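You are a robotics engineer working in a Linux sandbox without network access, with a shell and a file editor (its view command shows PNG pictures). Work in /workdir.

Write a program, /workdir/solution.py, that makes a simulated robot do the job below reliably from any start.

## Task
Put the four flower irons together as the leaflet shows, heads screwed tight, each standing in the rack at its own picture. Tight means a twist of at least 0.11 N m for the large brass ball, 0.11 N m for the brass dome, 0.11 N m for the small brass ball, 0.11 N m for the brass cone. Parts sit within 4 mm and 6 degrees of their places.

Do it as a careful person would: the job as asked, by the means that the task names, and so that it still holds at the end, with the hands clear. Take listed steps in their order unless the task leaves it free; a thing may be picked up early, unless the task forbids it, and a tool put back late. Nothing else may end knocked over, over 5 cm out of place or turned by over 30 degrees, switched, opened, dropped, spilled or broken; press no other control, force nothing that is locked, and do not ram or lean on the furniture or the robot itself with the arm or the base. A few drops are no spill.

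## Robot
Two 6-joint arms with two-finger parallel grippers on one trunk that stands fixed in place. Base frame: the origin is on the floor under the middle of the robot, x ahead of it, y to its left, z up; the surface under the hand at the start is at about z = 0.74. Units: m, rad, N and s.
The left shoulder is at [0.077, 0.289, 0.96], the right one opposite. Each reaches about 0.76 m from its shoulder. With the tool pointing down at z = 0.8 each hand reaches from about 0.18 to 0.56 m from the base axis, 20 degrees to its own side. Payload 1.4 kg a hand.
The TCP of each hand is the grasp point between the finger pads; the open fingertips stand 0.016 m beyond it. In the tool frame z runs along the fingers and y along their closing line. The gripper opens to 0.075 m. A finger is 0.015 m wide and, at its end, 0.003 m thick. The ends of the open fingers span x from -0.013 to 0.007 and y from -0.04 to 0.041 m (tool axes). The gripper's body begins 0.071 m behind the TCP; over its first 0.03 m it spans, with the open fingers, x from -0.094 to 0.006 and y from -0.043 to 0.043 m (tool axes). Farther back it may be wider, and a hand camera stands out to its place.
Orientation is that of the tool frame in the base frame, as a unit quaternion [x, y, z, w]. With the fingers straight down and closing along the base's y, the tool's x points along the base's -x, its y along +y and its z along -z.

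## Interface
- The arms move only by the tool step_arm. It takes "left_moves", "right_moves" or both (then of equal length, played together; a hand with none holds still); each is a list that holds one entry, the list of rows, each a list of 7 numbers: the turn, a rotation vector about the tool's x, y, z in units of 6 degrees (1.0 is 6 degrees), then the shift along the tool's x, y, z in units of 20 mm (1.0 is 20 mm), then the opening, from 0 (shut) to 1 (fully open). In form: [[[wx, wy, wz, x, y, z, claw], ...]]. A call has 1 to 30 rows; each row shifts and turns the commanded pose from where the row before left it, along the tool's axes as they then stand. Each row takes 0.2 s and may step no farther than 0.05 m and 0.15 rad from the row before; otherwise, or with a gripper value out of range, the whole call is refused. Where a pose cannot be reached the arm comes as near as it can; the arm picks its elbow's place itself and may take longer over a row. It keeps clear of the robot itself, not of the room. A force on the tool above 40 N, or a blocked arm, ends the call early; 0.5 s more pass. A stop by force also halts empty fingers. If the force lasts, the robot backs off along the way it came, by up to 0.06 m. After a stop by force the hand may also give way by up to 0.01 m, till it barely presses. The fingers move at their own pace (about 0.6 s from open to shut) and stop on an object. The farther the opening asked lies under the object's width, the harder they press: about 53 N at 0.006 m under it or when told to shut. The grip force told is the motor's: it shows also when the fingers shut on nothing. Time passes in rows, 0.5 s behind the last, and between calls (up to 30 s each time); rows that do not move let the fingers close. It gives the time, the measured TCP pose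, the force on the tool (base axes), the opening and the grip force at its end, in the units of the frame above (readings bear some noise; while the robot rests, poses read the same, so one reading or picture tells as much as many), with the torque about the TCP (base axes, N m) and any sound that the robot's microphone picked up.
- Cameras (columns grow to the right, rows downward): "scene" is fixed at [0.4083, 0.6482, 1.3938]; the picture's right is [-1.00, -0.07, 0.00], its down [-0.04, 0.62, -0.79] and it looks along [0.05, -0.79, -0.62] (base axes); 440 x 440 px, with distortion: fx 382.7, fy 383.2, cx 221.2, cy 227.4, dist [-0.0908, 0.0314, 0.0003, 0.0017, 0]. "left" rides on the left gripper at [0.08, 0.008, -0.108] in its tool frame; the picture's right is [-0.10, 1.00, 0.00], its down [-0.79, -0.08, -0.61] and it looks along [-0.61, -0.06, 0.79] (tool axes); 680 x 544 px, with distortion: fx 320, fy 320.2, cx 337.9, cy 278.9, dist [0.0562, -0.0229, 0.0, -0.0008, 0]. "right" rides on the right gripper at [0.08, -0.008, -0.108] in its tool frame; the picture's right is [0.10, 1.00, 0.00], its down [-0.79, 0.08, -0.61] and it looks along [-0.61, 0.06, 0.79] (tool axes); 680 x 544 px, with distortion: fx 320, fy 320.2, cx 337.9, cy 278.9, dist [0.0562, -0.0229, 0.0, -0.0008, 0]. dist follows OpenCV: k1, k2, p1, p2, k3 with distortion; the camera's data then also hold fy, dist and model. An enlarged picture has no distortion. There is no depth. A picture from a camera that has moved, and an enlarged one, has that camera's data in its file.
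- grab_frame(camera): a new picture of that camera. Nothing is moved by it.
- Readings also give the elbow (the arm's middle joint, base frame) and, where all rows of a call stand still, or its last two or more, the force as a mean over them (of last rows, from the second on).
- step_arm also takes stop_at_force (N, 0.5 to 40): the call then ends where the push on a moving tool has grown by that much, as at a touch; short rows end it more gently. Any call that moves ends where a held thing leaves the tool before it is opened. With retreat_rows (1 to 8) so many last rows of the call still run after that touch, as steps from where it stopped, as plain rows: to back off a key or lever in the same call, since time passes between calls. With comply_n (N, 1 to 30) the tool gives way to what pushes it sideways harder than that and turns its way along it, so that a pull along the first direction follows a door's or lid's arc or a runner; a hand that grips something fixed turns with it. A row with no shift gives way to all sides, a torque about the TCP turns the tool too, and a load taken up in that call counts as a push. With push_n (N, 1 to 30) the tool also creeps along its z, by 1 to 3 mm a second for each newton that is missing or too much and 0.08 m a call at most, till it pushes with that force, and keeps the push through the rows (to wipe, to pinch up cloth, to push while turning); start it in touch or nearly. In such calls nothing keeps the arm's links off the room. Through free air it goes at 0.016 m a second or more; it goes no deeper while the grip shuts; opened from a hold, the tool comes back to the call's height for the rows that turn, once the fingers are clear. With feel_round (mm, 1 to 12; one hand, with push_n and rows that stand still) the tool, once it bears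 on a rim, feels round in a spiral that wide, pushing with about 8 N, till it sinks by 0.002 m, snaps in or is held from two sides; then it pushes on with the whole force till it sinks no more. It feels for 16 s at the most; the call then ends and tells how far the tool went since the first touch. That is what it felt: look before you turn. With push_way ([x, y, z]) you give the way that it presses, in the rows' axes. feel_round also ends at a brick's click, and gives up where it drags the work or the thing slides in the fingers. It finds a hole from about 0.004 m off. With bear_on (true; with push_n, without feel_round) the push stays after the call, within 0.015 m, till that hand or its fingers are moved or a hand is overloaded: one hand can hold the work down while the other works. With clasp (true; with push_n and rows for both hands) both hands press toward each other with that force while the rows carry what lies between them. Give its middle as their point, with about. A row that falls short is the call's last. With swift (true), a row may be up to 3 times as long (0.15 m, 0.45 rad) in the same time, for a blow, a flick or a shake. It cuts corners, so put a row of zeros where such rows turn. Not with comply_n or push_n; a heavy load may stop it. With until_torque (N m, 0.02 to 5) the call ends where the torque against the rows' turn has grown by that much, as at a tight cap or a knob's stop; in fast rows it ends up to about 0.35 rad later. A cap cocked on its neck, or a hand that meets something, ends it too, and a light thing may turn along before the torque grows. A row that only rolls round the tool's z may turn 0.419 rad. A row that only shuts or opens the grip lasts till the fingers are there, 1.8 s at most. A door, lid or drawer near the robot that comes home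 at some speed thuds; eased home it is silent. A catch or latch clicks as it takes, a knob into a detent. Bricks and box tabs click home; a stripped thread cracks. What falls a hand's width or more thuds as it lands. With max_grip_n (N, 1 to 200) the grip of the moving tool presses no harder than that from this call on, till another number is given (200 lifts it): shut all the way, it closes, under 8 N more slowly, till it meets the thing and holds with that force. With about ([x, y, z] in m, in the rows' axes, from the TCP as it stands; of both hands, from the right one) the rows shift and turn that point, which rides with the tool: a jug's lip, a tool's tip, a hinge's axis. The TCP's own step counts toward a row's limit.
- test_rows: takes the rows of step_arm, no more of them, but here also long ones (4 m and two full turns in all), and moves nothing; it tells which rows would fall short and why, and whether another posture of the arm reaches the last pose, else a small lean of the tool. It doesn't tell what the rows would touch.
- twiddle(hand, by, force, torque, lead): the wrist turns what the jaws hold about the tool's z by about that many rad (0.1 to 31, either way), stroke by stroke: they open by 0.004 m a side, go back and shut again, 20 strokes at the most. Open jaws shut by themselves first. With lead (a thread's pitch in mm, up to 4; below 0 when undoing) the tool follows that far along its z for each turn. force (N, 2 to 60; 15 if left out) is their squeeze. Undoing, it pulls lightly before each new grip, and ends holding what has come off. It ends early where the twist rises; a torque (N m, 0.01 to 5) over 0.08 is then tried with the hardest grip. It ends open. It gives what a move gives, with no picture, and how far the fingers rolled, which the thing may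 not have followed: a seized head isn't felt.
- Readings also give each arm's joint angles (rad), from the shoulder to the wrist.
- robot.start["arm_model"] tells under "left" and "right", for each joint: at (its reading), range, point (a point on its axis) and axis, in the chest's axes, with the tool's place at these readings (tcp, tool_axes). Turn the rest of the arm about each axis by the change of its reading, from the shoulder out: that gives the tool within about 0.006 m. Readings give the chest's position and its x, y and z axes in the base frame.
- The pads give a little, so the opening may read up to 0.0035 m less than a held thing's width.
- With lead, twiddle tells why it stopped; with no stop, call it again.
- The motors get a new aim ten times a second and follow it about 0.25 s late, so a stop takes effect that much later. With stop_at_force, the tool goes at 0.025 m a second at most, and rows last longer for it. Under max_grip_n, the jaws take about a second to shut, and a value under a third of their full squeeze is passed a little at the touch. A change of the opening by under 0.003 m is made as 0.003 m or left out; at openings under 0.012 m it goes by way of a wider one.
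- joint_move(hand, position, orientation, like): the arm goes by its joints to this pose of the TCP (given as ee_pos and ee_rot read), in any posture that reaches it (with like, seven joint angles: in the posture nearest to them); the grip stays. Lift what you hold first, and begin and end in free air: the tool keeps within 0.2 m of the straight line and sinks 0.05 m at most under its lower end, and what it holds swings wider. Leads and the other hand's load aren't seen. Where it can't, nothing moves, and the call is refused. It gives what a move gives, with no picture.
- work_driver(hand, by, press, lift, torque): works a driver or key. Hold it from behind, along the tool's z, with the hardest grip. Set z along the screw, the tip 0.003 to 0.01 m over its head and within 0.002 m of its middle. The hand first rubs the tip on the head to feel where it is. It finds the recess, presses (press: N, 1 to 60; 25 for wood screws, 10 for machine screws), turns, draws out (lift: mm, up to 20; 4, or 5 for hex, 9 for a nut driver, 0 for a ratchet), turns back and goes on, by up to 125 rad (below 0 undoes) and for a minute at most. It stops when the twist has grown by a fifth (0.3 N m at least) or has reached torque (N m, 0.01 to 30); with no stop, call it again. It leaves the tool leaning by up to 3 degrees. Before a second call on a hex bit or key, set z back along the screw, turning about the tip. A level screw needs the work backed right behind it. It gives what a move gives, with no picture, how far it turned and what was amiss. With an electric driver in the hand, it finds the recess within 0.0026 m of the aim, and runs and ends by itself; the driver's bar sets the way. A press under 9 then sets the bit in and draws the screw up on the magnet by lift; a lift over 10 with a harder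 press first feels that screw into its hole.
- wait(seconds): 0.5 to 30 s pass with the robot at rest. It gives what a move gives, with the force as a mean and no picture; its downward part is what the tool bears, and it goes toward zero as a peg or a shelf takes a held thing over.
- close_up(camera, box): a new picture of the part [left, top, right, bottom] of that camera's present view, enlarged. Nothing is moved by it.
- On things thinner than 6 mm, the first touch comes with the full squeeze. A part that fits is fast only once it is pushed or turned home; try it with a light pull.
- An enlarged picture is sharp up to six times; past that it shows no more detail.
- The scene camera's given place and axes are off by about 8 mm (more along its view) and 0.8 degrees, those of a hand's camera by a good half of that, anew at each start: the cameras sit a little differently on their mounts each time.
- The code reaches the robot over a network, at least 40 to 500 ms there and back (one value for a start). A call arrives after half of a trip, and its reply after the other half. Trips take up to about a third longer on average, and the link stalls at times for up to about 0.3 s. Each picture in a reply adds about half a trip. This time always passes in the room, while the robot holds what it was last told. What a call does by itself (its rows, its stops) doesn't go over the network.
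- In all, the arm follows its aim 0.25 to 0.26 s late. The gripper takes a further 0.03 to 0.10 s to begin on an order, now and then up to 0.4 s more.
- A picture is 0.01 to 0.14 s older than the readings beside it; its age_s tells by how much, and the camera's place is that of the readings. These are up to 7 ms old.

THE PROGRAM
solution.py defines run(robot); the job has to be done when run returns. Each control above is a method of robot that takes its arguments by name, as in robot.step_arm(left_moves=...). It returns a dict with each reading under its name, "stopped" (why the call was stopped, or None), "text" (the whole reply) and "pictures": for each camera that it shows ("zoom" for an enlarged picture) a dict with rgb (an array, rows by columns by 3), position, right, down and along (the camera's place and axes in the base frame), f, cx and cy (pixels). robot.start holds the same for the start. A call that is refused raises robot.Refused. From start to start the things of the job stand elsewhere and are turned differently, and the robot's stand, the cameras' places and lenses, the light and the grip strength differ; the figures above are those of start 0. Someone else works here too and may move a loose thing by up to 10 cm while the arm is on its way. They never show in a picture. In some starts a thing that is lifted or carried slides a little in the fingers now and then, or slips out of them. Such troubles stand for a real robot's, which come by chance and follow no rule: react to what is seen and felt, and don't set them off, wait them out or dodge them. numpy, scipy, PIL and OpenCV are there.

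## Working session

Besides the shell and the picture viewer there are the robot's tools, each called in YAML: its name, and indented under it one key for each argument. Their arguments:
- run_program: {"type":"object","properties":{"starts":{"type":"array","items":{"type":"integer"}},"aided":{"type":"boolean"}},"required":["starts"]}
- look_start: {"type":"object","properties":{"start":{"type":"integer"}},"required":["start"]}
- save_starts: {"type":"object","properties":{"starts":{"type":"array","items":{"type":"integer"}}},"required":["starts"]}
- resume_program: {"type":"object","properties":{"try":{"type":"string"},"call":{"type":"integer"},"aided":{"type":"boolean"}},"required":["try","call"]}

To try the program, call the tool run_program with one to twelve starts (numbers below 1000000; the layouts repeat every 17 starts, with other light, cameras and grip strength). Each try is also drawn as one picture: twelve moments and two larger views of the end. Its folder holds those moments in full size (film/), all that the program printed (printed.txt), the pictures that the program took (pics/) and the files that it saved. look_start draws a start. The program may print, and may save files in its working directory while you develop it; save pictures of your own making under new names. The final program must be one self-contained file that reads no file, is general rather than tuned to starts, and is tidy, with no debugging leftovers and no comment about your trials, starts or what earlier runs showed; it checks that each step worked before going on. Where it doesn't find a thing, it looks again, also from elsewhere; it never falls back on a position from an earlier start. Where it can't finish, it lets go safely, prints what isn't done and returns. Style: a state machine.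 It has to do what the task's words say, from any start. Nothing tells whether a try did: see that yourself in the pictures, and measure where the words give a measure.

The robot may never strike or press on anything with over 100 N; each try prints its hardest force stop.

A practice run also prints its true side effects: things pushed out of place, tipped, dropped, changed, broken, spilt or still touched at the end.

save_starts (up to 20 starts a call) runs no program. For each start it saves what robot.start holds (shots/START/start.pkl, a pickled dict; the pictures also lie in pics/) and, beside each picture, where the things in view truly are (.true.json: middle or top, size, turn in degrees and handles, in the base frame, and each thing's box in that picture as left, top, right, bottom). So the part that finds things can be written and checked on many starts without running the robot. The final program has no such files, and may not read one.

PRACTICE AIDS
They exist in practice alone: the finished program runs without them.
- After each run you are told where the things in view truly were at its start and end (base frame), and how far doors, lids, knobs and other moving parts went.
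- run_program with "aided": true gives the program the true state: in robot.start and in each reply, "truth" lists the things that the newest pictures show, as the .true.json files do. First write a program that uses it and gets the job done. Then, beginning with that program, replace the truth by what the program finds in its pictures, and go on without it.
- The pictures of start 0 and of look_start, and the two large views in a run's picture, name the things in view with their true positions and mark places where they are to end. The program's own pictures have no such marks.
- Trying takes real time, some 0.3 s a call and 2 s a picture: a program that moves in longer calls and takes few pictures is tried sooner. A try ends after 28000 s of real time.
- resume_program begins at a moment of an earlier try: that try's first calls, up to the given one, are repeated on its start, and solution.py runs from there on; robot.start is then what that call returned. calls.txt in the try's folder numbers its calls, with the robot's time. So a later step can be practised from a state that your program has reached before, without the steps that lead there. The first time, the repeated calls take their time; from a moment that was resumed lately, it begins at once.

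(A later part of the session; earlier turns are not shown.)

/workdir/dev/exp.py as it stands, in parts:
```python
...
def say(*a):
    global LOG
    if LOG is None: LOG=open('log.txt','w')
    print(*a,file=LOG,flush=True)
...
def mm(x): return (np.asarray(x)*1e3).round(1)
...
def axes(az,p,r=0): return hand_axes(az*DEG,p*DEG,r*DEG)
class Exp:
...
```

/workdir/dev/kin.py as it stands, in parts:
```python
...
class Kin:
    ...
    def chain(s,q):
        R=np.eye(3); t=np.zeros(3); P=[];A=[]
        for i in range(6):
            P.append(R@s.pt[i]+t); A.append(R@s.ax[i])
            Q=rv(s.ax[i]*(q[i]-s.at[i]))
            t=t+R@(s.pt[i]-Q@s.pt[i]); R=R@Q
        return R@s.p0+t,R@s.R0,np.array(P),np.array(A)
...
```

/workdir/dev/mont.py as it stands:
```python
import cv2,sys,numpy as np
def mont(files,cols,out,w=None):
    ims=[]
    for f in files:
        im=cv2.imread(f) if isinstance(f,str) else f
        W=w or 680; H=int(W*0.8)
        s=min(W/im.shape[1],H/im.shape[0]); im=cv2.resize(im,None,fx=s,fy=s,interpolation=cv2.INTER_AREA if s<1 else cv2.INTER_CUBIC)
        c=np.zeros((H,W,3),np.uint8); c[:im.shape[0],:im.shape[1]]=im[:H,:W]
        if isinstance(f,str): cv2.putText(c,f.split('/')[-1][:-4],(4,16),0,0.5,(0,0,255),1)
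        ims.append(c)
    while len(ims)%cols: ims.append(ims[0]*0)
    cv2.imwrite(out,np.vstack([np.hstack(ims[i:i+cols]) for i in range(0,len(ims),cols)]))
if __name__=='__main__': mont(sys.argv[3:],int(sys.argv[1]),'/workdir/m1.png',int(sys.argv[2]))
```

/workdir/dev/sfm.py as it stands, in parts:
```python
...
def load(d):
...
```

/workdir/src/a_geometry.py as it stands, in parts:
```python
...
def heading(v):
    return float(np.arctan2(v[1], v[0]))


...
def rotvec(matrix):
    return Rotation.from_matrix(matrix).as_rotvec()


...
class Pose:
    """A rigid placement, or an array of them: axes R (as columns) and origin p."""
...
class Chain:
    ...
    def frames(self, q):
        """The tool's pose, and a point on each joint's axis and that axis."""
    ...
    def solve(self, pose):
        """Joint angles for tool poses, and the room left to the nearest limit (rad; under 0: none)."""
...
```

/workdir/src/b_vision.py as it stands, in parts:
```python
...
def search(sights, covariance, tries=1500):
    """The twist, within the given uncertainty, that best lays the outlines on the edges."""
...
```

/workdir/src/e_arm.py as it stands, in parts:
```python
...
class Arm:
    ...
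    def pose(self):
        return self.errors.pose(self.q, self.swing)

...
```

```bash
cd /workdir; cat runs/011_start5/log.txt | cut -c1-250 | grep -v "T iron handle \[0.379\|T handle rest"; ls runs/011_start5/film
```

```text
  # 67 step_arm right t 95.8 [0.3002, -0.1582, 0.8055] F [-0.5, 0.0, 1.1] T [0.0, 0.03, 0.0] w 0.0324 0.1 ["right hand out of reach, approached as far as the arm can: row 13 (row 13: the arm would meet the robot's body; short by 0.007 m and 0.035 rad
  fit 1 stand sup 0.99 seen 1.00 [ 2.  -1.  -0.3 -0.1  0.3 -0. ] sd [0.2 0.1 0.1 0.1 0.2 0.3]
settled 1.7
width 0.0108 34.2
  fit 2 held sup 0.32 seen 0.74 [-1.2 -0.5 -1.3 -1.2  1.1  0. ] sd [0.3 0.3 0.1 0.4 0.4 2. ]
held [17.  -1.5 20.3] [-0.7246  0.0083 -0.6891]
  # 81 step_arm right t 114.1 [0.5684, 0.058, 0.9178] F [-2.1, -0.9, -0.3] T [0.02, 0.0, -0.05] w 0.0108 34.7 ['right hand out of reach, approached as far as the arm can: row 3 (row 3: the arm is stretched; short by 0.005 m and 0.017 rad)']
  fit 3 held sup 0.95 seen 0.72 [-0.3  1.6  0.5  1.1 -0.5 -0.1] sd [0.2 0.1 0.1 0.2 0.2 0.5]
  fit 4 handle sup 0.09 seen 0.70 [ 0.8 -1.2  0.4 -0.4 -0.2 -0. ] sd [0.9 0.7 0.6 0.5 0.5 0.7]
miss [-15.4 -10.9   1.5   2.3  -3.7   0. ]
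  fit 5 held sup 0.99 seen 0.22 [-0.6  1.6  0.8  1.2 -0.8 -0. ] sd [0.4 0.3 0.  0.1 0.1 0.5]
  fit 6 handle sup 0.27 seen 0.20 [ 0.5 -0.8  0.8 -0.9 -0.7  0. ] sd [1.2 1.  0.2 0.5 0.6 0.7]
miss [261.3 190.3  74.   -0.6  -0.3   0. ]
  fit 7 held sup 0.00 seen 0.00 [0. 0. 0. 0. 0. 0.] sd [0.5 0.5 0.5 0.5 0.5 0.5]
  fit 8 handle sup 0.00 seen 0.03 [0. 0. 0. 0. 0. 0.] sd [1.5 1.5 1.  0.7 0.7 0.7]
miss [ 22.3  -6.3 162.   -6.4   8.2   0. ]
  fit 9 held sup 1.00 seen 0.19 [-0.4  0.3  2.2 -1.1  2.4 -0.1] sd [0.4 0.4 0.1 0.3 0.3 0.5]
  fit 10 handle sup 0.14 seen 0.12 [-1.2  1.1  0.   0.   0.  -0. ] sd [1.1 1.  1.  0.7 0.7 0.7]
miss [ 40.7  37.8  92.2   8.1 -12.1   0. ]
  fit 11 held sup 0.51 seen 0.71 [ 0.1 -0.1  2.1 -1.4  0.7 -0. ] sd [0.2 0.2 0.1 0.3 0.3 0.5]
  fit 12 handle sup 0.07 seen 0.65 [-0.1  0.6  0.1 -0.2 -0.2 -0. ] sd [1.  0.8 1.  0.5 0.6 0.7]
miss [-1.   0.4 -3.3 -0.4  1.1  0. ]
  # 101 step_arm right t 193.5 [0.5656, 0.0614, 0.9138] F [-1.0, -1.3, 1.0] T [-0.01, -0.01, 0.03] w 0.0103 32.8 []
6 None [17.3 11.9 -8.7 -3.1  4.7 -0. ] foot [ 13.3  13.1 137.6]
  # 102 step_arm right t 194.7 [0.5703, 0.0644, 0.9114] F [-3.8, -2.5, -1.1] T [0.01, -0.08, 0.01] w 0.0103 32.8 ['right hand out of reach, approached as far as the arm can: row 3 (row 3: the arm is stretched; short by 0.005 m and 0.017 rad)']
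12 None [ 21.7  14.9 -11.5  -3.7   5.6  -0.1] foot [ 17.3  15.9 134.8]
  # 103 step_arm right t 196.2 [0.5667, 0.0623, 0.9039] F [6.7, 4.4, -1.1] T [-0.08, 0.08, 0.03] w 0.0103 33.3 ['right hand out of reach, approached as far as the arm can: row 3 (row 3: the arm is stretched; short by 0.004 m and 0.017 rad)']
25 None [ 18.4  12.7 -19.1  -4.5   6.7  -0.2] foot [ 13.4  13.3 127.2]
  # 104 step_arm right t 197.2 [0.5658, 0.0611, 0.9055] F [1.6, 1.8, -0.9] T [-0.01, 0.01, -0.01] w 0.0103 33.2 ['right hand out of reach, approached as far as the arm can: row 2 (row 2: the arm is stretched; short by 0.004 m and 0.017 rad)']
36 None [ 17.5  11.6 -17.5  -4.6   7.1  -0.1] foot [ 12.3  12.1 128.8]
  # 105 step_arm right t 198.5 [0.5639, 0.0586, 0.9089] F [0.0, 0.2, -0.1] T [0.0, -0.05, 0.03] w 0.0103 32.7 ['right hand out of reach, approached as far as the arm can: row 3 (row 3: the arm is stretched; short by 0.004 m and 0.017 rad)']
42 None [ 15.7   9.  -14.2  -4.8   7.5  -0.1] foot [ 10.4   9.4 132.1]
  # 106 step_arm right t 199.9 [0.5592, 0.0549, 0.908] F [3.2, 1.5, -1.6] T [0.0, 0.03, -0.01] w 0.0103 32.5 ['right hand out of reach, approached as far as the arm can: row 4 (row 4: the arm is stretched; short by 0.005 m and 0.017 rad)']
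46 None [ 11.2   5.2 -15.1  -5.6   8.6  -0.2] foot [  5.4   5.3 131.2]
  # 107 step_arm right t 200.9 [0.5569, 0.0553, 0.9079] F [2.2, 1.3, 0.0] T [-0.03, 0.0, 0.01] w 0.0354 0.0 []
  # 108 step_arm right t 201.8 [0.557, 0.0547, 0.9088] F [1.8, 1.5, 0.1] T [-0.03, 0.04, -0.02] w 0.0354 0.1 ['right hand out of reach, approached as far as the arm can: row 1 (row 1: the arm is stretched; short by 0.004 m and 0.017 rad)']
    T iron handle [0.451, 0.087, 0.751] 105.0 90 {}
    T heat guard [0.322, -0.009, 0.757] -101.0 0 {}
    T heat guard [0.451, -0.002, 0.749] -63.0 103 {}
    T heat guard [0.328, -0.265, 0.757] 95.0 0 {}
    T heat guard [0.264, -0.038, 0.757] 162.0 0 {}
  # 110 step_arm right t 202.8 [0.5584, 0.0557, 0.908] F [2.6, 0.8, -0.2] T [0.0, 0.07, 0.0] w 0.0354 0.0 ['right hand out of reach, approached as far as the arm can: row 1 (row 1: the arm is stretched; short by 0.014 m and 0.0 rad)']
  fit 13 stand sup 0.55 seen 1.00 [ 0.9 -0.2 -1.3 -0.   0.1  0. ] sd [0.2 0.2 0.1 0.3 0.3 0.3]
  # 114 step_arm right t 209.2 [0.3134, -0.0882, 0.7498] F [-0.2, 0.0, -1.0] T [0.02, 0.03, 0.0] w 0.0504 0.0 ['stops so far: 1, the hardest at 48 N', 'stopped in row 4 (right hand): the force on the tool passed its limit at 48 N (the readings are fr
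  # 115 step_arm right t 211.6 [0.299, -0.1015, 0.7541] F [0.7, 0.8, -2.2] T [0.0, 0.04, 0.0] w 0.0504 0.0 ['stops so far: 1, the hardest at 48 N']
  # 116 step_arm right t 212.4 [0.2969, -0.1033, 0.7557] F [1.2, 1.1, -3.7] T [0.03, -0.11, 0.01] w 0.0504 0.1 ['stops so far: 1, the hardest at 48 N']
  # 117 step_arm right t 213.2 [0.2977, -0.1022, 0.7551] F [0.3, -0.9, 1.4] T [0.01, 0.08, 0.03] w 0.0504 0.1 ['stops so far: 1, the hardest at 48 N']
  # 118 step_arm right t 214.2 [0.2969, -0.1007, 0.7555] F [-0.7, 0.4, -1.3] T [0.05, -0.02, -0.04] w 0.0504 0.0 ['stops so far: 1, the hardest at 48 N']
  # 119 step_arm right t 215.0 [0.2976, -0.1011, 0.7561] F [-0.1, 0.5, -2.2] T [-0.01, 0.0, 0.0] w 0.0504 0.0 ['stops so far: 1, the hardest at 48 N']
  # 120 step_arm right t 216.1 [0.2971, -0.1014, 0.7551] F [1.3, -0.8, 1.1] T [0.03, 0.03, 0.0] w 0.0504 0.0 ['stops so far: 1, the hardest at 48 N']
settled 0.4
  # 121 step_arm right t 218.2 [0.2971, -0.1024, 0.7544] F [-0.8, 0.3, -0.3] T [0.05, -0.08, 0.0] w 0.0285 34.3 ['stops so far: 1, the hardest at 48 N']
width 0.0285 34.3
  # 122 step_arm right t 220.2 [0.296, -0.1036, 0.791] F [2.4, 0.9, -4.9] T [0.06, -0.1, 0.02] w 0.0285 35.2 ['stops so far: 1, the hardest at 48 N']
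  # 123 step_arm right t 223.6 [0.5489, 0.0442, 0.9263] F [-10.3, -6.2, -3.6] T [0.03, -0.05, -0.09] w 0.0285 35.4 ['stops so far: 1, the hardest at 48 N']
  fit 14 held sup 0.47 seen 0.80 [-0.2 -0.7 -0.1 -1.   0.6  0. ] sd [0.3 0.3 0.1 0.7 0.8 2. ]
held [12.5 -0.  16.5] [-0.7196  0.0028 -0.6943]
  # 126 step_arm right t 225.8 [0.5491, 0.0449, 0.9074] F [0.1, 0.4, -0.1] T [-0.07, 0.06, -0.02] w 0.0285 35.0 ['stops so far: 1, the hardest at 48 N']
  fit 15 held sup 0.43 seen 0.79 [-0.2 -0.  -0.1  0.1  0.1 -0. ] sd [0.3 0.2 0.1 0.4 0.4 0.5]
  fit 16 handle sup 0.08 seen 0.24 [ 1.8 -1.9 -0.3  0.   0.  -0. ] sd [0.9 0.8 1.  0.5 0.6 0.7]
miss [ 4.4 -1.1  4.8  0.5 -0.7  0. ]
  # 128 step_arm right t 227.5 [0.5535, 0.0437, 0.9121] F [-1.0, 0.1, -0.9] T [0.02, 0.01, 0.01] w 0.0285 35.1 ['stops so far: 1, the hardest at 48 N']
  fit 17 held sup 0.47 seen 0.78 [-0.2 -0.1  0.3  0.1 -0.   0. ] sd [0.3 0.2 0.1 0.4 0.4 0.5]
  fit 18 handle sup 0.06 seen 0.30 [ 1.  -2.2  0.   0.  -0.   0. ] sd [0.9 0.8 1.  0.6 0.6 0.7]
miss [-1.2 -0.3 -0.   0.2 -0.1  0. ]
  # 130 step_arm right t 228.7 [0.5523, 0.043, 0.9105] F [4.6, 2.4, 0.4] T [-0.02, 0.05, -0.04] w 0.0285 35.1 ['stops so far: 1, the hardest at 48 N']
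  fit 19 held sup 0.46 seen 0.79 [-0.1 -0.4 -0.2 -0.  -0.   0. ] sd [0.3 0.3 0.1 0.4 0.4 0.5]
  fit 20 handle sup 0.06 seen 0.28 [ 0.9 -1.8 -0.4  0.2  0.2  0. ] sd [1.  0.9 0.9 0.6 0.6 0.7]
miss [ 0.5  0.7  1.6 -0.  -0.2  0. ]
  # 132 step_arm right t 230.2 [0.5523, 0.043, 0.9106] F [-0.8, -0.3, -2.0] T [0.02, -0.01, -0.03] w 0.0285 34.9 ['stops so far: 1, the hardest at 48 N']
  fit 21 held sup 0.43 seen 0.78 [-0.1 -0.  -0.2 -0.   0.1 -0. ] sd [0.3 0.3 0.1 0.4 0.4 0.5]
  fit 22 handle sup 0.13 seen 0.31 [-1.5  1.9 -1.4 -0.1 -0.3  0. ] sd [0.7 0.7 0.4 0.5 0.5 0.7]
miss [-3.4  4.9  0.5  0.1 -0.2  0. ]
  # 134 step_arm right t 231.8 [0.55, 0.048, 0.9125] F [8.6, 5.7, -0.2] T [-0.09, 0.06, 0.04] w 0.0285 34.7 ['stops so far: 1, the hardest at 48 N']
  fit 23 held sup 0.39 seen 0.78 [ 0.  -0.3 -0.5 -0.1  0.  -0. ] sd [0.3 0.3 0.1 0.4 0.4 0.5]
  fit 24 handle sup 0.04 seen 0.30 [-0.7  0.  -0.2  0.2  0.1  0. ] sd [1.  0.9 1.  0.6 0.6 0.7]
miss [ 0.2 -1.7  0.  -0.1  0.4  0. ]
  # 136 step_arm right t 233.3 [0.5499, 0.0462, 0.9099] F [-3.6, -2.7, -1.8] T [0.05, -0.04, 0.01] w 0.0285 34.6 ['stops so far: 1, the hardest at 48 N']
saved state.pkl at call 136
  # 137 step_arm right t 235.5 [0.5477, 0.0453, 0.9042] F [1.7, 1.3, 0.4] T [-0.03, 0.03, 0.01] w 0.0285 34.9 ['stops so far: 1, the hardest at 48 N']
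3 None [-1.9 -1.2 -5.7 -0.3  0.4  0. ] foot [ -3.1  -0.4 135.1]
    T iron handle [0.451, 0.087, 0.751] 105.0 90 {}
    T brass dome [0.546, 0.053, 0.902] 27.0 0 {}
  # 139 step_arm right t 236.7 [0.5475, 0.0452, 0.9022] F [1.1, -0.2, 0.9] T [-0.01, 0.08, 0.01] w 0.0285 35.4 ['stops so far: 1, the hardest at 48 N']
6 None [-2.1 -1.3 -7.7 -0.4  0.6  0. ] foot [ -3.3  -0.5 133. ]
    T iron handle [0.451, 0.087, 0.751] 105.0 90 {}
    T brass dome [0.545, 0.052, 0.901] 27.0 0 {}
  # 141 step_arm right t 238.1 [0.5471, 0.0448, 0.8958] F [-2.7, -1.6, -0.6] T [-0.01, 0.03, 0.0] w 0.0285 35.0 ['stops so far: 1, the hardest at 48 N']
9 None [ -2.5  -1.7 -14.2  -0.6   0.8   0. ] foot [ -3.7  -1.  126.6]
    T iron handle [0.451, 0.087, 0.751] 105.0 90 {}
    T brass dome [0.545, 0.052, 0.894] 27.0 0 {}
  # 143 step_arm right t 239.5 [0.5473, 0.0451, 0.895] F [0.5, -0.8, -0.6] T [-0.01, 0.02, 0.01] w 0.0285 34.9 ['stops so far: 1, the hardest at 48 N']
12 None [ -2.2  -1.4 -15.   -0.5   0.7   0. ] foot [ -3.5  -0.7 125.8]
    T iron handle [0.451, 0.087, 0.751] 105.0 90 {}
    T brass dome [0.545, 0.052, 0.893] 27.0 0 {}
  # 145 step_arm right t 241.3 [0.5478, 0.0453, 0.8914] F [1.5, 0.7, 0.9] T [0.01, 0.04, 0.01] w 0.0285 35.3 ['stops so far: 1, the hardest at 48 N']
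15 None [ -1.8  -1.2 -18.6  -0.5   0.7   0. ] foot [ -3.   -0.5 122.2]
    T iron handle [0.451, 0.087, 0.751] 105.0 90 {}
    T brass dome [0.546, 0.053, 0.889] 27.0 0 {}
  # 147 step_arm right t 242.5 [0.549, 0.0464, 0.8925] F [1.6, 0.9, -0.3] T [-0.02, 0.07, -0.03] w 0.0497 0.0 ['heard: thud', 'stops so far: 1, the hardest at 48 N']
  # 148 step_arm right t 244.5 [0.5253, 0.0293, 0.9158] F [0.4, 0.4, -0.8] T [0.0, -0.01, 0.0] w 0.0497 0.2 ['stops so far: 1, the hardest at 48 N']
    T iron handle [0.451, 0.087, 0.751] 105.0 90 {}
    T heat guard [0.322, -0.009, 0.757] -101.0 0 {}
    T heat guard [0.451, -0.002, 0.749] -63.0 103 {}
    T heat guard [0.328, -0.265, 0.757] 95.0 0 {}
    T heat guard [0.264, -0.038, 0.757] 162.0 0 {}
    T brass dome [0.546, 0.053, 0.803] 27.0 0 {}
00_54s.png
01_67s.png
02_79s.png
03_91s.png
04_103s.png
05_121s.png
06_128s.png
07_154s.png
08_180s.png
09_200s.png
10_224s.png
11_245s.png
```

View /workdir/runs/011_start5/film.png

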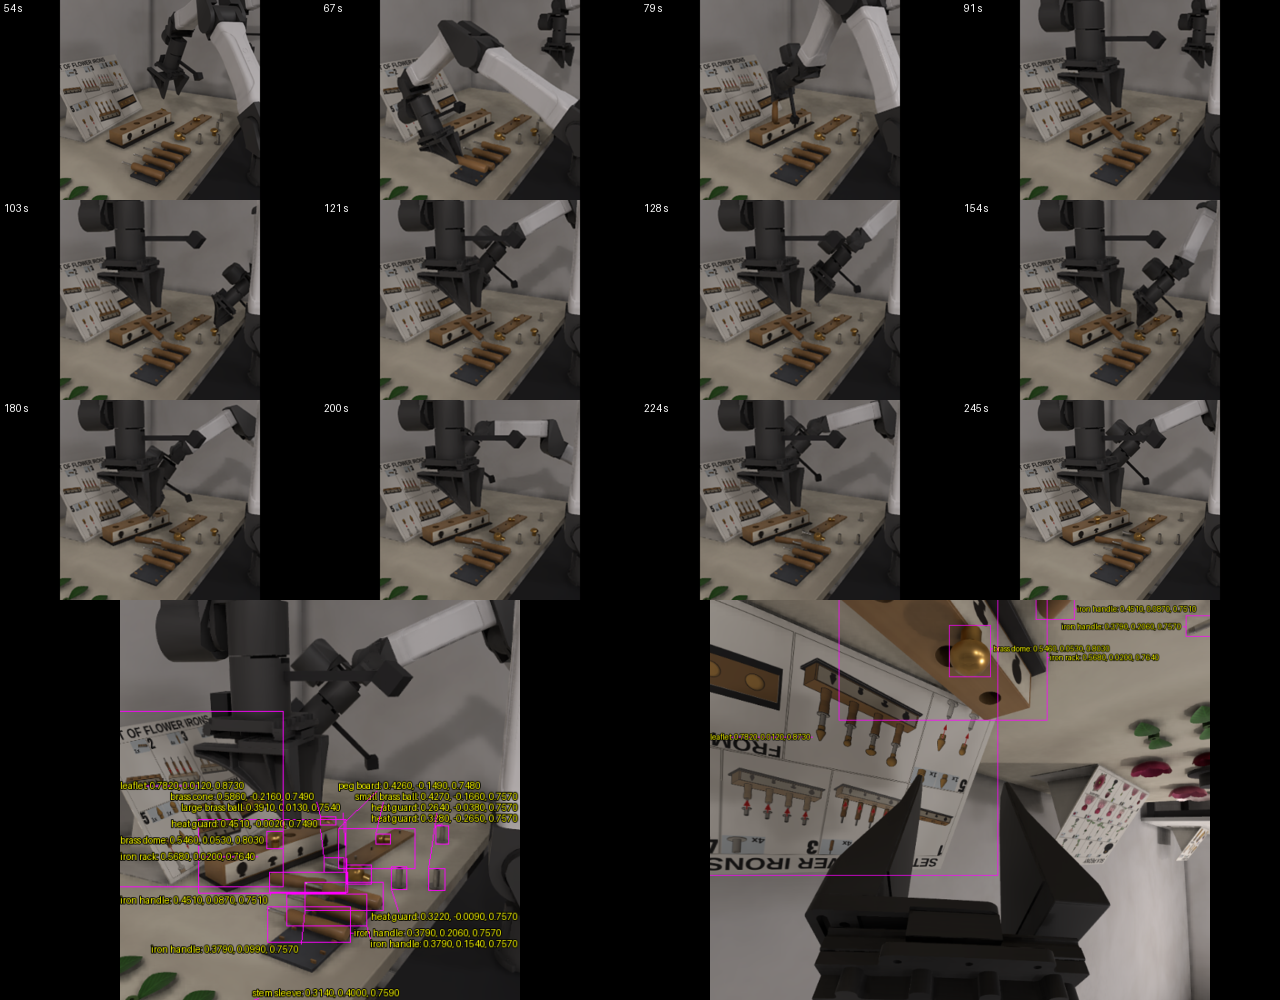

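```bash
cd /workdir; sed -n 55,84p runs/011_start5/calls.txt | cut -c1-330; echo; sed -n 58,66p runs/010_start5/calls.txt | cut -c1-200; grep "# 67\|# 81\|# 114" runs/011_start5/log.txt
```

```text
55 77.8 s step_arm
56 79.1 s step_arm
57 80.3 s step_arm
58 81.3 s step_arm
59 82.3 s step_arm
60 83.6 s step_arm
61 84.6 s step_arm
62 86.6 s step_arm
63 86.7 s grab_frame
64 88.6 s step_arm
65 91.4 s step_arm
66 92.6 s step_arm
67 95.8 s step_arm
68 95.9 s close_up
69 98.1 s step_arm
70 99.7 s step_arm
71 101.0 s step_arm
72 101.8 s step_arm
73 102.6 s step_arm
74 103.4 s step_arm
75 104.2 s step_arm
76 106.3 s step_arm
77 108.5 s step_arm
78 112.3 s step_arm
79 112.5 s grab_frame
80 112.7 s close_up
81 114.1 s step_arm
82 114.2 s close_up
83 121.0 s step_arm
84 127.6 s step_arm

58 81.1 s step_arm
59 82.2 s step_arm
60 83.4 s step_arm
61 84.4 s step_arm
62 86.4 s step_arm
63 86.5 s grab_frame
64 88.6 s step_arm
65 89.4 s step_arm
66 91.3 s step_arm
  # 67 step_arm right t 95.8 [0.3002, -0.1582, 0.8055] F [-0.5, 0.0, 1.1] T [0.0, 0.03, 0.0] w 0.0324 0.1 ["right hand out of reach, approached as far as the arm can: row 13 (row 13: the arm would meet the robot's body; short by 0.007 m and 0.035 rad)"]
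  # 81 step_arm right t 114.1 [0.5684, 0.058, 0.9178] F [-2.1, -0.9, -0.3] T [0.02, 0.0, -0.05] w 0.0108 34.7 ['right hand out of reach, approached as far as the arm can: row 3 (row 3: the arm is stretched; short by 0.005 m and 0.017 rad)']
  # 114 step_arm right t 209.2 [0.3134, -0.0882, 0.7498] F [-0.2, 0.0, -1.0] T [0.02, 0.03, 0.0] w 0.0504 0.0 ['stops so far: 1, the hardest at 48 N', 'stopped in row 4 (right hand): the force on the tool passed its limit at 48 N (the readings are from after the stop); the commanded pose is now the measured one']
```

```bash
cd /workdir; python3 dev/mont.py 3 440 runs/011_start5/film/02_79s.png runs/011_start5/film/03_91s.png runs/010_start5/film/10_94s.png
```

```text
(no output)
```

View /workdir/m1.png

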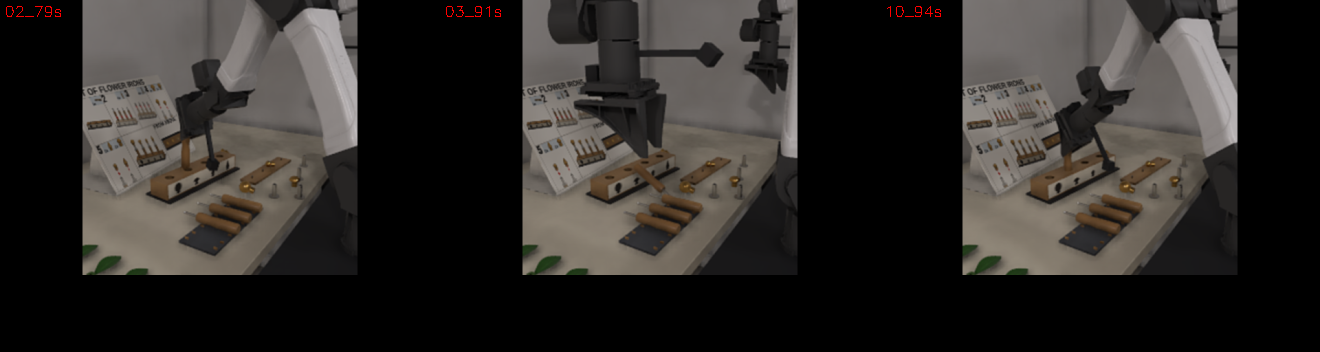

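```bash
cd /workdir; cat > solution.py <<'E'
import sys; sys.path.insert(0,'/workdir/dev')
from exp import *
def rows_of(a,path):
    poses=a.chain.pose(np.r_[[a.aim],path]); steps=poses[:-1].inv()@poses[1:]
    return np.c_[rotvec(steps.R)/(6*DEG),steps.p/0.02,np.ones(len(path))]
def run(robot):
    e=Exp(robot,'/workdir/runs/009_start5/state.pkl'); rng=np.random.default_rng(0); out=[]; t0=time.time()
    for i in range(700):
        h=HANDS[i%2]; a=e.arms[h]; sg=1 if h=='left' else -1
        while 1:
            p=np.array([rng.uniform(0.1,0.75),sg*rng.uniform(-0.3,0.5),rng.uniform(0.75,1.0)])
            if i%4>=2: p=np.array([rng.uniform(0.12,0.4),sg*rng.uniform(-0.15,0.45),rng.uniform(0.75,0.95)])
            az=heading(p-a.chain.base)/DEG+rng.normal()*30
            T=Pose(axes(az,rng.uniform(-40,90),rng.uniform(-115,115)*(rng.random()<0.6)),p)
            q,room=a.chain.solve(T)
            if room>-0.03: break
        path=np.linspace(a.aim,q,25)[1:]
        try: r=robot.test_rows(**{h+'_moves':[rows_of(a,path).tolist()]}); txt=r['text']
        except robot.Refused as x: txt='REFUSED '+str(x)
        out.append((h,path,txt))
        if i<3: say(r.keys())
    say(time.time()-t0)
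    pickle.dump((out,{h:e.arms[h].aim for h in HANDS}),open('probe.pk','wb'))
E
```

```text
(no output)
```

resume_program:
  try: "009_start5"
  call: 39
  aided: true

```text
start 5: the program ran to its end; ended at 132 s after 700 calls; force stops 0; side effects: none; picture: runs/012_start5/film.png
truly, at the start (base frame, m): iron rack middle [0.546, 0.019, 0.764], turned -96.0 degrees; iron handle middle [0.379, 0.261, 0.757], turned -90.0 degrees; heat guard middle [0.322, -0.009, 0.757], turned -101.0 degrees; iron handle middle [0.379, 0.206, 0.757], turned -90.0 degrees; heat guard middle [0.306, -0.152, 0.757], turned -71.0 degrees; iron handle middle [0.379, 0.154, 0.757], turned -90.0 degrees; heat guard middle [0.328, -0.265, 0.757], turned 95.0 degrees; iron handle middle [0.379, 0.099, 0.757], turned -90.0 degrees; heat guard middle [0.264, -0.038, 0.757], turned 162.0 degrees; large brass ball middle [0.393, 0.008, 0.754], turned -175.0 degrees; brass dome middle [0.299, -0.096, 0.755], turned 32.0 degrees; small brass ball middle [0.41, -0.18, 0.757], turned -146.0 degrees; brass cone middle [0.586, -0.216, 0.749], turned 179.0 degrees; handle rest middle [0.358, 0.18, 0.745], turned -90.0 degrees; peg board middle [0.409, -0.163, 0.748], turned -94.0 degrees; stem sleeve middle [0.314, 0.4, 0.759], turned -90.0 degrees
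truly, at the end (base frame, m): iron rack middle [0.546, 0.019, 0.764], turned -96.0 degrees; iron handle middle [0.379, 0.261, 0.757], turned -90.0 degrees; heat guard middle [0.322, -0.009, 0.757], turned -101.0 degrees; iron handle middle [0.379, 0.206, 0.757], turned -90.0 degrees; heat guard middle [0.306, -0.152, 0.757], turned -71.0 degrees; iron handle middle [0.379, 0.154, 0.757], turned -90.0 degrees; heat guard middle [0.328, -0.265, 0.757], turned 95.0 degrees; iron handle middle [0.379, 0.099, 0.757], turned -90.0 degrees; heat guard middle [0.264, -0.038, 0.757], turned 162.0 degrees; large brass ball middle [0.393, 0.008, 0.754], turned -175.0 degrees; brass dome middle [0.299, -0.096, 0.755], turned 32.0 degrees; small brass ball middle [0.41, -0.18, 0.757], turned -146.0 degrees; brass cone middle [0.586, -0.216, 0.749], turned 179.0 degrees; stem sleeve middle [0.314, 0.4, 0.759], turned -90.0 degrees; leaf sprig middle [0.393, 0.455, 0.746], turned -90.0 degrees; small parts board middle [0.314, 0.525, 0.747], turned -90.0 degrees
```

```bash
cd /workdir; cat runs/012_start5/log.txt; cd dev; cat > t_probe.py <<'E'
from exp import *
import re,collections
out,aims=pickle.load(open('/workdir/runs/012_start5/probe.pk','rb'))
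c=collections.Counter()
for h,path,t in out:
    k=re.sub(r'[-\d.]+','N',t); k=re.sub(r'(N, )+','N..',k); c[k[:260]]+=1
for k,n in c.most_common(25): print(n,repr(k))
for h,p,t in out[:40]:
    if 'body' in t or 'stretch' in t: print(t[:700]);print()
E
python3 t_probe.py | cut -c1-700 | head -50
```

```text
dict_keys(['stopped', 'text', 'every row is in reach', 'truth', 'pictures'])
dict_keys(['stopped', 'text', 'every row is in reach', 'truth', 'pictures'])
dict_keys(['stopped', 'text', 'every row is in reach', 'truth', 'pictures'])
84.10983157157898
549 'every row is in reach'
52 "right hand would fall short: row N..N (row N: the arm would meet the robot's body; short by N m and N rad; no clear posture reaches the last pose from here)"
37 "left hand would fall short: row N..N (row N: the arm would meet the robot's body; short by N m and N rad; no clear posture reaches the last pose from here)"
20 "left hand would fall short: row N..N (row N: the arm would meet the robot's body; short by N m and N rad; no clear posture reaches the last pose from here; it does with the tool turned by [N..N] rad about the base axes)"
18 "right hand would fall short: row N..N (row N: the arm would meet the robot's body; short by N m and N rad; no clear posture reaches the last pose from here; it does with the tool turned by [N..N] rad about the base axes)"
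16 "right hand would fall short: row N (row N: the arm would meet the robot's body; short by N m and N rad; no clear posture reaches the last pose from here; it does with the tool turned by [N..N] rad about the base axes)"
4 "left hand would fall short: row N (row N: the arm would meet the robot's body; short by N m and N rad; no clear posture reaches the last pose from here; it does with the tool turned by [N..N] rad about the base axes)"
1 "left hand would fall short: row N (row N: the arm would meet the robot's body; short by N m and N rad; no clear posture reaches the last pose from here)"
1 "right hand would fall short: row N (row N: the arm would meet the robot's body; short by N m and N rad; no clear posture reaches the last pose from here)"
1 'left hand would fall short: row N (row N: joint N at its end (N is at the shoulder); short by N m and N rad; no clear posture reaches the last pose from here; it does with the tool turned by [N..N] rad about the base axes)'
1 'right hand would fall short: row N (row N: joint N at its end (N is at the shoulder); short by N m and N rad; no clear posture reaches the last pose from here; it does with the tool turned by [N..N] rad about the base axes)'
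right hand would fall short: row 20, 21, 22, 23, 24 (row 20: the arm would meet the robot's body; short by 0.006 m and 0.035 rad; no clear posture reaches the last pose from here)

left hand would fall short: row 12, 13, 14, 15, 16, 17, 18, 19, 20, 21, 22, 23, 24 (row 12: the arm would meet the robot's body; short by 0.006 m and 0.052 rad; no clear posture reaches the last pose from here)

right hand would fall short: row 23, 24 (row 23: the arm would meet the robot's body; short by 0.004 m and 0.035 rad; no clear posture reaches the last pose from here)

right hand would fall short: row 23, 24 (row 23: the arm would meet the robot's body; short by 0.006 m and 0.0 rad; no clear posture reaches the last pose from here; it does with the tool turned by [-0.087, 0.244, 0.0] rad about the base axes)

right hand would fall short: row 19, 20, 21, 22, 23, 24 (row 19: the arm would meet the robot's body; short by 0.012 m and 0.07 rad; no clear posture reaches the last pose from here)

right hand would fall short: row 21, 22, 23, 24 (row 21: the arm would meet the robot's body; short by 0.005 m and 0.017 rad; no clear posture reaches the last pose from here)

left hand would fall short: row 19, 20, 21, 22, 23, 24 (row 19: the arm would meet the robot's body; short by 0.01 m and 0.052 rad; no clear posture reaches the last pose from here)

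right hand would fall short: row 24 (row 24: the arm would meet the robot's body; short by 0.02 m and 0.087 rad; no clear posture reaches the last pose from here; it does with the tool turned by [-0.244, 0.052, -0.087] rad about the base axes)

right hand would fall short: row 22, 23, 24 (row 22: the arm would meet the robot's body; short by 0.006 m and 0.017 rad; no clear posture reaches the last pose from here)
```

```bash
cd /workdir/dev; cat > t_probe.py <<'E'
from exp import *
import re,collections
out,aims=pickle.load(open('/workdir/runs/012_start5/probe.pk','rb'))
st=pickle.load(open('/workdir/runs/009_start5/state.pkl','rb')); ch={h:st['arms'][h].chain for h in HANDS}
OK=[];BAD=[]
for h,path,t in out:
    m=re.search(r'\(row (\d+): the arm would meet',t)
    if m: k=int(m.group(1))-1; BAD.append((h,path[k],path[k-1])); OK+=[(h,q) for q in path[:max(k-1,0)]]
    elif 'every' in t: OK+=[(h,q) for q in path]
if __name__=='__main__':
  for h,q,_ in BAD[:70]:
    T,pts,_=ch[h].frames(q); m=np.array([1,1 if h=='left' else -1,1])
    print(h[0],np.degrees(q).round(0),'tcp',mm(T.p*m).round(0),'cam',mm(T.at([.086,0,-.118])*m).round(0),'wr',mm(pts[3]*m).round(0),'el',mm(pts[2]*m).round(0))
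E
python3 t_probe.py
```

```text
r [-41.  22. 133.  41.  -7.  18.] tcp [210. 386. 790.] cam [184. 348. 928.] wr [ 268.  481. 1006.] el [ 151.  379. 1204.]
l [ 59.  -9. 137.  79.  30.  25.] tcp [154. 327. 935.] cam [  60.  346. 1045.] wr [ 166.  480. 1120.] el [  48.  280. 1220.]
r [ 17. -23. 156.  33. -13. -41.] tcp [211. 242. 836.] cam [152. 347. 919.] wr [ 190.  259. 1079.] el [ -21.  325. 1202.]
r [  0. -34. 144.  69.  -1.  26.] tcp [149. 277. 913.] cam [  69.  242. 1030.] wr [ 183.  300. 1154.] el [ -68.  300. 1179.]
r [ 39. -29. 154.  31. -15. -22.] tcp [189. 161. 866.] cam [138. 282. 929.] wr [ 158.  220. 1100.] el [ -25.  368. 1190.]
r [57. 38. 91. 81. -4.  5.] tcp [186.  81. 874.] cam [ 179.   93. 1020.] wr [ 287.  -43. 1058.] el [ 161.  147. 1167.]
l [ 25.  -1. 151.  28.  -0.  75.] tcp [209. 417. 802.] cam [150. 481. 919.] wr [ 231.  380. 1042.] el [  72.  306. 1224.]
r [ 56.  45. 152. -83. -10. -28.] tcp [274. -35. 764.] cam [252. 107. 738.] wr [167. 141. 896.] el [ 175.  129. 1148.]
r [64. 42. 79. 72. -1.  5.] tcp [201.  -8. 855.] cam [173.  40. 990.] wr [ 251.  -94. 1078.] el [ 146.  122. 1155.]
r [ 26.   0. 155.  17.   8.  12.] tcp [216. 238. 783.] cam [112. 251. 885.] wr [ 219.  221. 1027.] el [  78.  291. 1224.]
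r [ 14. -23. 146.  65.   8.  41.] tcp [143. 273. 883.] cam [  79.  214. 1000.] wr [ 210.  262. 1118.] el [ -20.  320. 1203.]
l [-76.  27. 121.  68. -54. -90.] tcp [214. 136. 851.] cam [ 72.  99. 853.] wr [ 140.   -9. 1020.] el [  94.  166. 1196.]
r [-24.  21. 146.  28.  -2.  69.] tcp [217. 318. 754.] cam [249. 249. 878.] wr [269. 392. 980.] el [ 166.  347. 1206.]
l [-24. -43. 135.  80. -15.  12.] tcp [151. 318. 968.] cam [  54.  346. 1074.] wr [ 139.  266. 1203.] el [ -87.  365. 1152.]
l [ 37. -42. 158.  46.  14.  58.] tcp [176. 384. 863.] cam [ 58. 418. 941.] wr [ 132.  355. 1102.] el [ -64.  206. 1157.]
r [ -7.  -6. 155.  35. -39. -75.] tcp [212. 246. 814.] cam [176. 382. 856.] wr [ 228.  320. 1044.] el [  50.  299. 1222.]
r [ 24. -17. 160.  35.  40.  72.] tcp [210. 315. 824.] cam [127. 200. 860.] wr [ 186.  243. 1051.] el [   9.  323. 1213.]
l [-53.  21. 128.  12. -10. -22.] tcp [268.  47. 785.] cam [160. 104. 865.] wr [ 237.   69. 1026.] el [ 130.  209. 1206.]
r [-40. -11. 140.  55.  -2.  16.] tcp [177. 376. 875.] cam [ 133.  314. 1000.] wr [ 213.  428. 1111.] el [  38.  282. 1220.]
r [72. 61. 45. 74.  2. 58.] tcp [ 175. -168.  839.] cam [  89. -147.  955.] wr [ 213. -178. 1081.] el [ 136.   62. 1089.]
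r [ 69.  49.  77.  54.  -6. -10.] tcp [200. -86. 796.] cam [195.   4. 912.] wr [ 225. -122. 1036.] el [ 140.   96. 1133.]
r [ 56.  30. 118.  66.  25.  25.] tcp [197. 192. 842.] cam [123. 156. 962.] wr [ 246.   25. 1010.] el [ 146.  173. 1188.]
r [ 62.  19. 116.  44.   0.   8.] tcp [187.  51. 839.] cam [136. 122. 955.] wr [ 211.   18. 1080.] el [ 109.  208. 1210.]
l [ 19.  21. 135.  53.  15.  64.] tcp [189. 341. 804.] cam [167. 444. 905.] wr [ 315.  389. 1009.] el [ 167.  337. 1207.]
r [ 29. -40. 140.  50.  16.   7.] tcp [238. 248. 954.] cam [ 105.  274. 1007.] wr [ 149.  250. 1179.] el [ -71.  373. 1162.]
r [-59.  17. 124.  69. -27. -26.] tcp [184. 394. 880.] cam [ 98. 421. 995.] wr [ 214.  553. 1059.] el [ 110.  382. 1213.]
r [-15.   1. 144.  45.  38.  84.] tcp [203. 410. 829.] cam [239. 274. 871.] wr [ 267.  357. 1056.] el [  85.  307. 1224.]
r [ 21.   3. 140.  47.  -3.  -7.] tcp [191. 247. 835.] cam [138. 285. 965.] wr [ 273.  219. 1063.] el [  91.  288. 1224.]
r [-73. -11. 157.  19. -78.   8.] tcp [258. 388. 938.] cam [123. 333. 952.] wr [ 105.  451. 1049.] el [  52.  272. 1220.]
l [-48. -12. 159.   3.   9.  79.] tcp [246. 115. 828.] cam [280. 231. 910.] wr [ 158.  189. 1045.] el [  36.  327. 1218.]
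r [ 27. -10. 161.   2. -58. -54.] tcp [192.  98. 850.] cam [212. 241. 831.] wr [ 190.  235. 1034.] el [  38.  311. 1220.]
l [-11.  33. 161. -60.  43. -29.] tcp [295. 121. 776.] cam [173. 197. 803.] wr [220. 268. 930.] el [ 220.  268. 1182.]
r [-52.  15. 124.  69.   8.  96.] tcp [188. 431. 852.] cam [303. 413. 940.] wr [ 241.  530. 1070.] el [ 114.  368. 1215.]
l [ 17.  12. 133.  60.   9. -17.] tcp [194. 302. 856.] cam [ 173.  288. 1000.] wr [ 315.  378. 1053.] el [ 132.  322. 1218.]
l [-20.  16. 133.  57.  -8. -85.] tcp [201. 227. 817.] cam [206. 118. 914.] wr [ 315.  208. 1034.] el [ 149.  268. 1213.]
r [ 11. -13. 143.  46.   4.  19.] tcp [218. 265. 863.] cam [124. 247. 973.] wr [ 244.  264. 1106.] el [  22.  307. 1217.]
r [ 59.   3. 129.  40.   6.  26.] tcp [188.  86. 859.] cam [ 98. 139. 961.] wr [ 193.   82. 1104.] el [  77.  272. 1224.]
r [ 72. -45. 165.  57.  56. -15.] tcp [212. 303. 919.] cam [102. 360. 996.] wr [  84.  228. 1078.] el [   7.  458. 1146.]
r [71. 59. 62. 57. -0. -5.] tcp [ 207. -127.  780.] cam [186. -39. 895.] wr [ 215. -161. 1022.] el [ 138.   67. 1097.]
r [ 64.  16. 118.  30. -27. -14.] tcp [148. -29. 860.] cam [166.  99. 928.] wr [ 196.   21. 1090.] el [ 100.  218. 1214.]
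r [-48. -45. 150.  67. -34. -53.] tcp [167. 325. 908.] cam [ 37. 364. 960.] wr [ 118.  364. 1141.] el [ -51.  177. 1148.]
r [ 32. -48. 138.  61.  24.  12.] tcp [212. 274. 973.] cam [  74.  285. 1020.] wr [ 117.  264. 1195.] el [ -90.  394. 1135.]
r [ 59.  -5. 149.  26.  16.  52.] tcp [177. 130. 817.] cam [ 58. 138. 900.] wr [ 157.  136. 1062.] el [  58.  303. 1223.]
l [-74.  74.  33.  79.  -4.  28.] tcp [ 217. -130.  781.] cam [232. -64. 910.] wr [ 205. -205. 1013.] el [ 136.   36. 1031.]
l [ 22. -33. 138.  58.   3.   5.] tcp [207. 356. 931.] cam [  94.  325. 1019.] wr [ 179.  349. 1174.] el [ -54.  253. 1182.]
l [ 42. -20. 145.  36.   6.   2.] tcp [219. 423. 874.] cam [122. 354. 958.] wr [ 183.  412. 1116.] el [  10.  254. 1209.]
r [ 50. -31. 144.  39.  15.  16.] tcp [217. 162. 914.] cam [ 97. 222. 971.] wr [ 145.  198. 1144.] el [ -14.  389. 1186.]
l [ 44.  14. 139.  52.  24.  32.] tcp [176. 349. 827.] cam [ 94. 394. 939.] wr [ 241.  474. 1025.] el [ 122.  360. 1216.]
r [ 63.  -3. 141.  26.  14.  36.] tcp [188.  87. 841.] cam [ 75. 135. 920.] wr [ 159.  109. 1083.] el [  62.  295. 1224.]
l [ 25.  -1. 155.  18.  -4. -27.] tcp [219. 365. 786.] cam [157. 284. 890.] wr [ 221.  375. 1031.] el [  74.  307. 1224.]
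l [-59.  22. 125.  17. -16. -43.] tcp [251.  21. 790.] cam [130.  49. 867.] wr [ 218.   41. 1032.] el [ 122.  198. 1205.]
l [-43.  36. 124.  59.  -8.  46.] tcp [203. 241. 800.] cam [257. 251. 935.] wr [289.  83. 963.] el [ 188.  180. 1173.]
r [ 69.   8. 136.  26.  25.  62.] tcp [189.  62. 815.] cam [ 60.  68. 883.] wr [ 150.   68. 1057.] el [  81.  246. 1221.]
r [ 69.  63.  53.  73.   0. -72.] tcp [ 264. -106.  793.] cam [337. -69. 914.] wr [ 242. -168. 1028.] el [ 153.   62. 1080.]
l [-69.  26. 108.  16.  17.  25.] tcp [ 190. -122.  846.] cam [212.  14. 894.] wr [ 189.  -30. 1072.] el [ 110.  174. 1197.]
r [ 59.   6. 123.  48.  -0.  -2.] tcp [187.  93. 872.] cam [143. 173. 986.] wr [ 203.   63. 1114.] el [  85.  258. 1222.]
l [ -9. -34. 136.  76.   3. -53.] tcp [158. 239. 950.] cam [  92.  187. 1069.] wr [ 182.  280. 1189.] el [ -67.  321. 1178.]
l [-32. -35. 146.  67. -30.   8.] tcp [175. 332. 927.] cam [  76.  338. 1033.] wr [ 162.  237. 1143.] el [ -50.  369. 1177.]
r [ 48.  27. 131.  57.  27. -50.] tcp [236. 262. 837.] cam [261. 243. 979.] wr [254.  87. 990.] el [ 154.  196. 1195.]
r [ 52.  28. 149. -56.  10.  44.] tcp [312. -20. 796.] cam [173.  26. 798.] wr [194. 129. 950.] el [ 150.  185. 1192.]
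r [-19. -60. 134.  88. -30. -98.] tcp [160. 286. 991.] cam [ 111.  409. 1052.] wr [  69.  303. 1217.] el [-138.  233. 1091.]
r [-39.  12. 131.  60. -13. -60.] tcp [178. 396. 840.] cam [117. 473. 948.] wr [ 270.  468. 1057.] el [ 119.  347. 1218.]
l [-12.  -4. 153.  31.   0. -71.] tcp [215. 224. 805.] cam [169. 151. 924.] wr [ 236.  263. 1045.] el [  61.  300. 1223.]
l [-81.  20. 118.  21. -55. -52.] tcp [229. -42. 868.] cam [ 87. -10. 861.] wr [ 108.  -15. 1063.] el [  77.  189. 1207.]
r [ 36.   1. 145.  35.   0.  -9.] tcp [198. 209. 815.] cam [139. 268. 935.] wr [ 232.  175. 1055.] el [  81.  285. 1224.]
r [-10.   5. 148.  36.   3. -62.] tcp [201. 371. 800.] cam [168. 437. 926.] wr [ 266.  335. 1032.] el [ 104.  307. 1223.]
l [-64.  24. 125.   9.   9. -82.] tcp [167. -74. 805.] cam [ 82. -50. 921.] wr [ 194.   28. 1022.] el [ 116.  187. 1202.]
r [ 65.  13. 133.  -9.  28.  41.] tcp [278. -44. 856.] cam [140.   2. 868.] wr [ 173.   59. 1049.] el [  93.  229. 1218.]
r [ 19.  -1. 155.   3.  14.  17.] tcp [291. 249. 796.] cam [161. 237. 862.] wr [ 227.  242. 1031.] el [  73.  295. 1224.]
r [ 60.  42. 104.  45.   2.  -9.] tcp [218.  52. 762.] cam [195. 109. 894.] wr [252. -31. 989.] el [ 158.  131. 1158.]
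```

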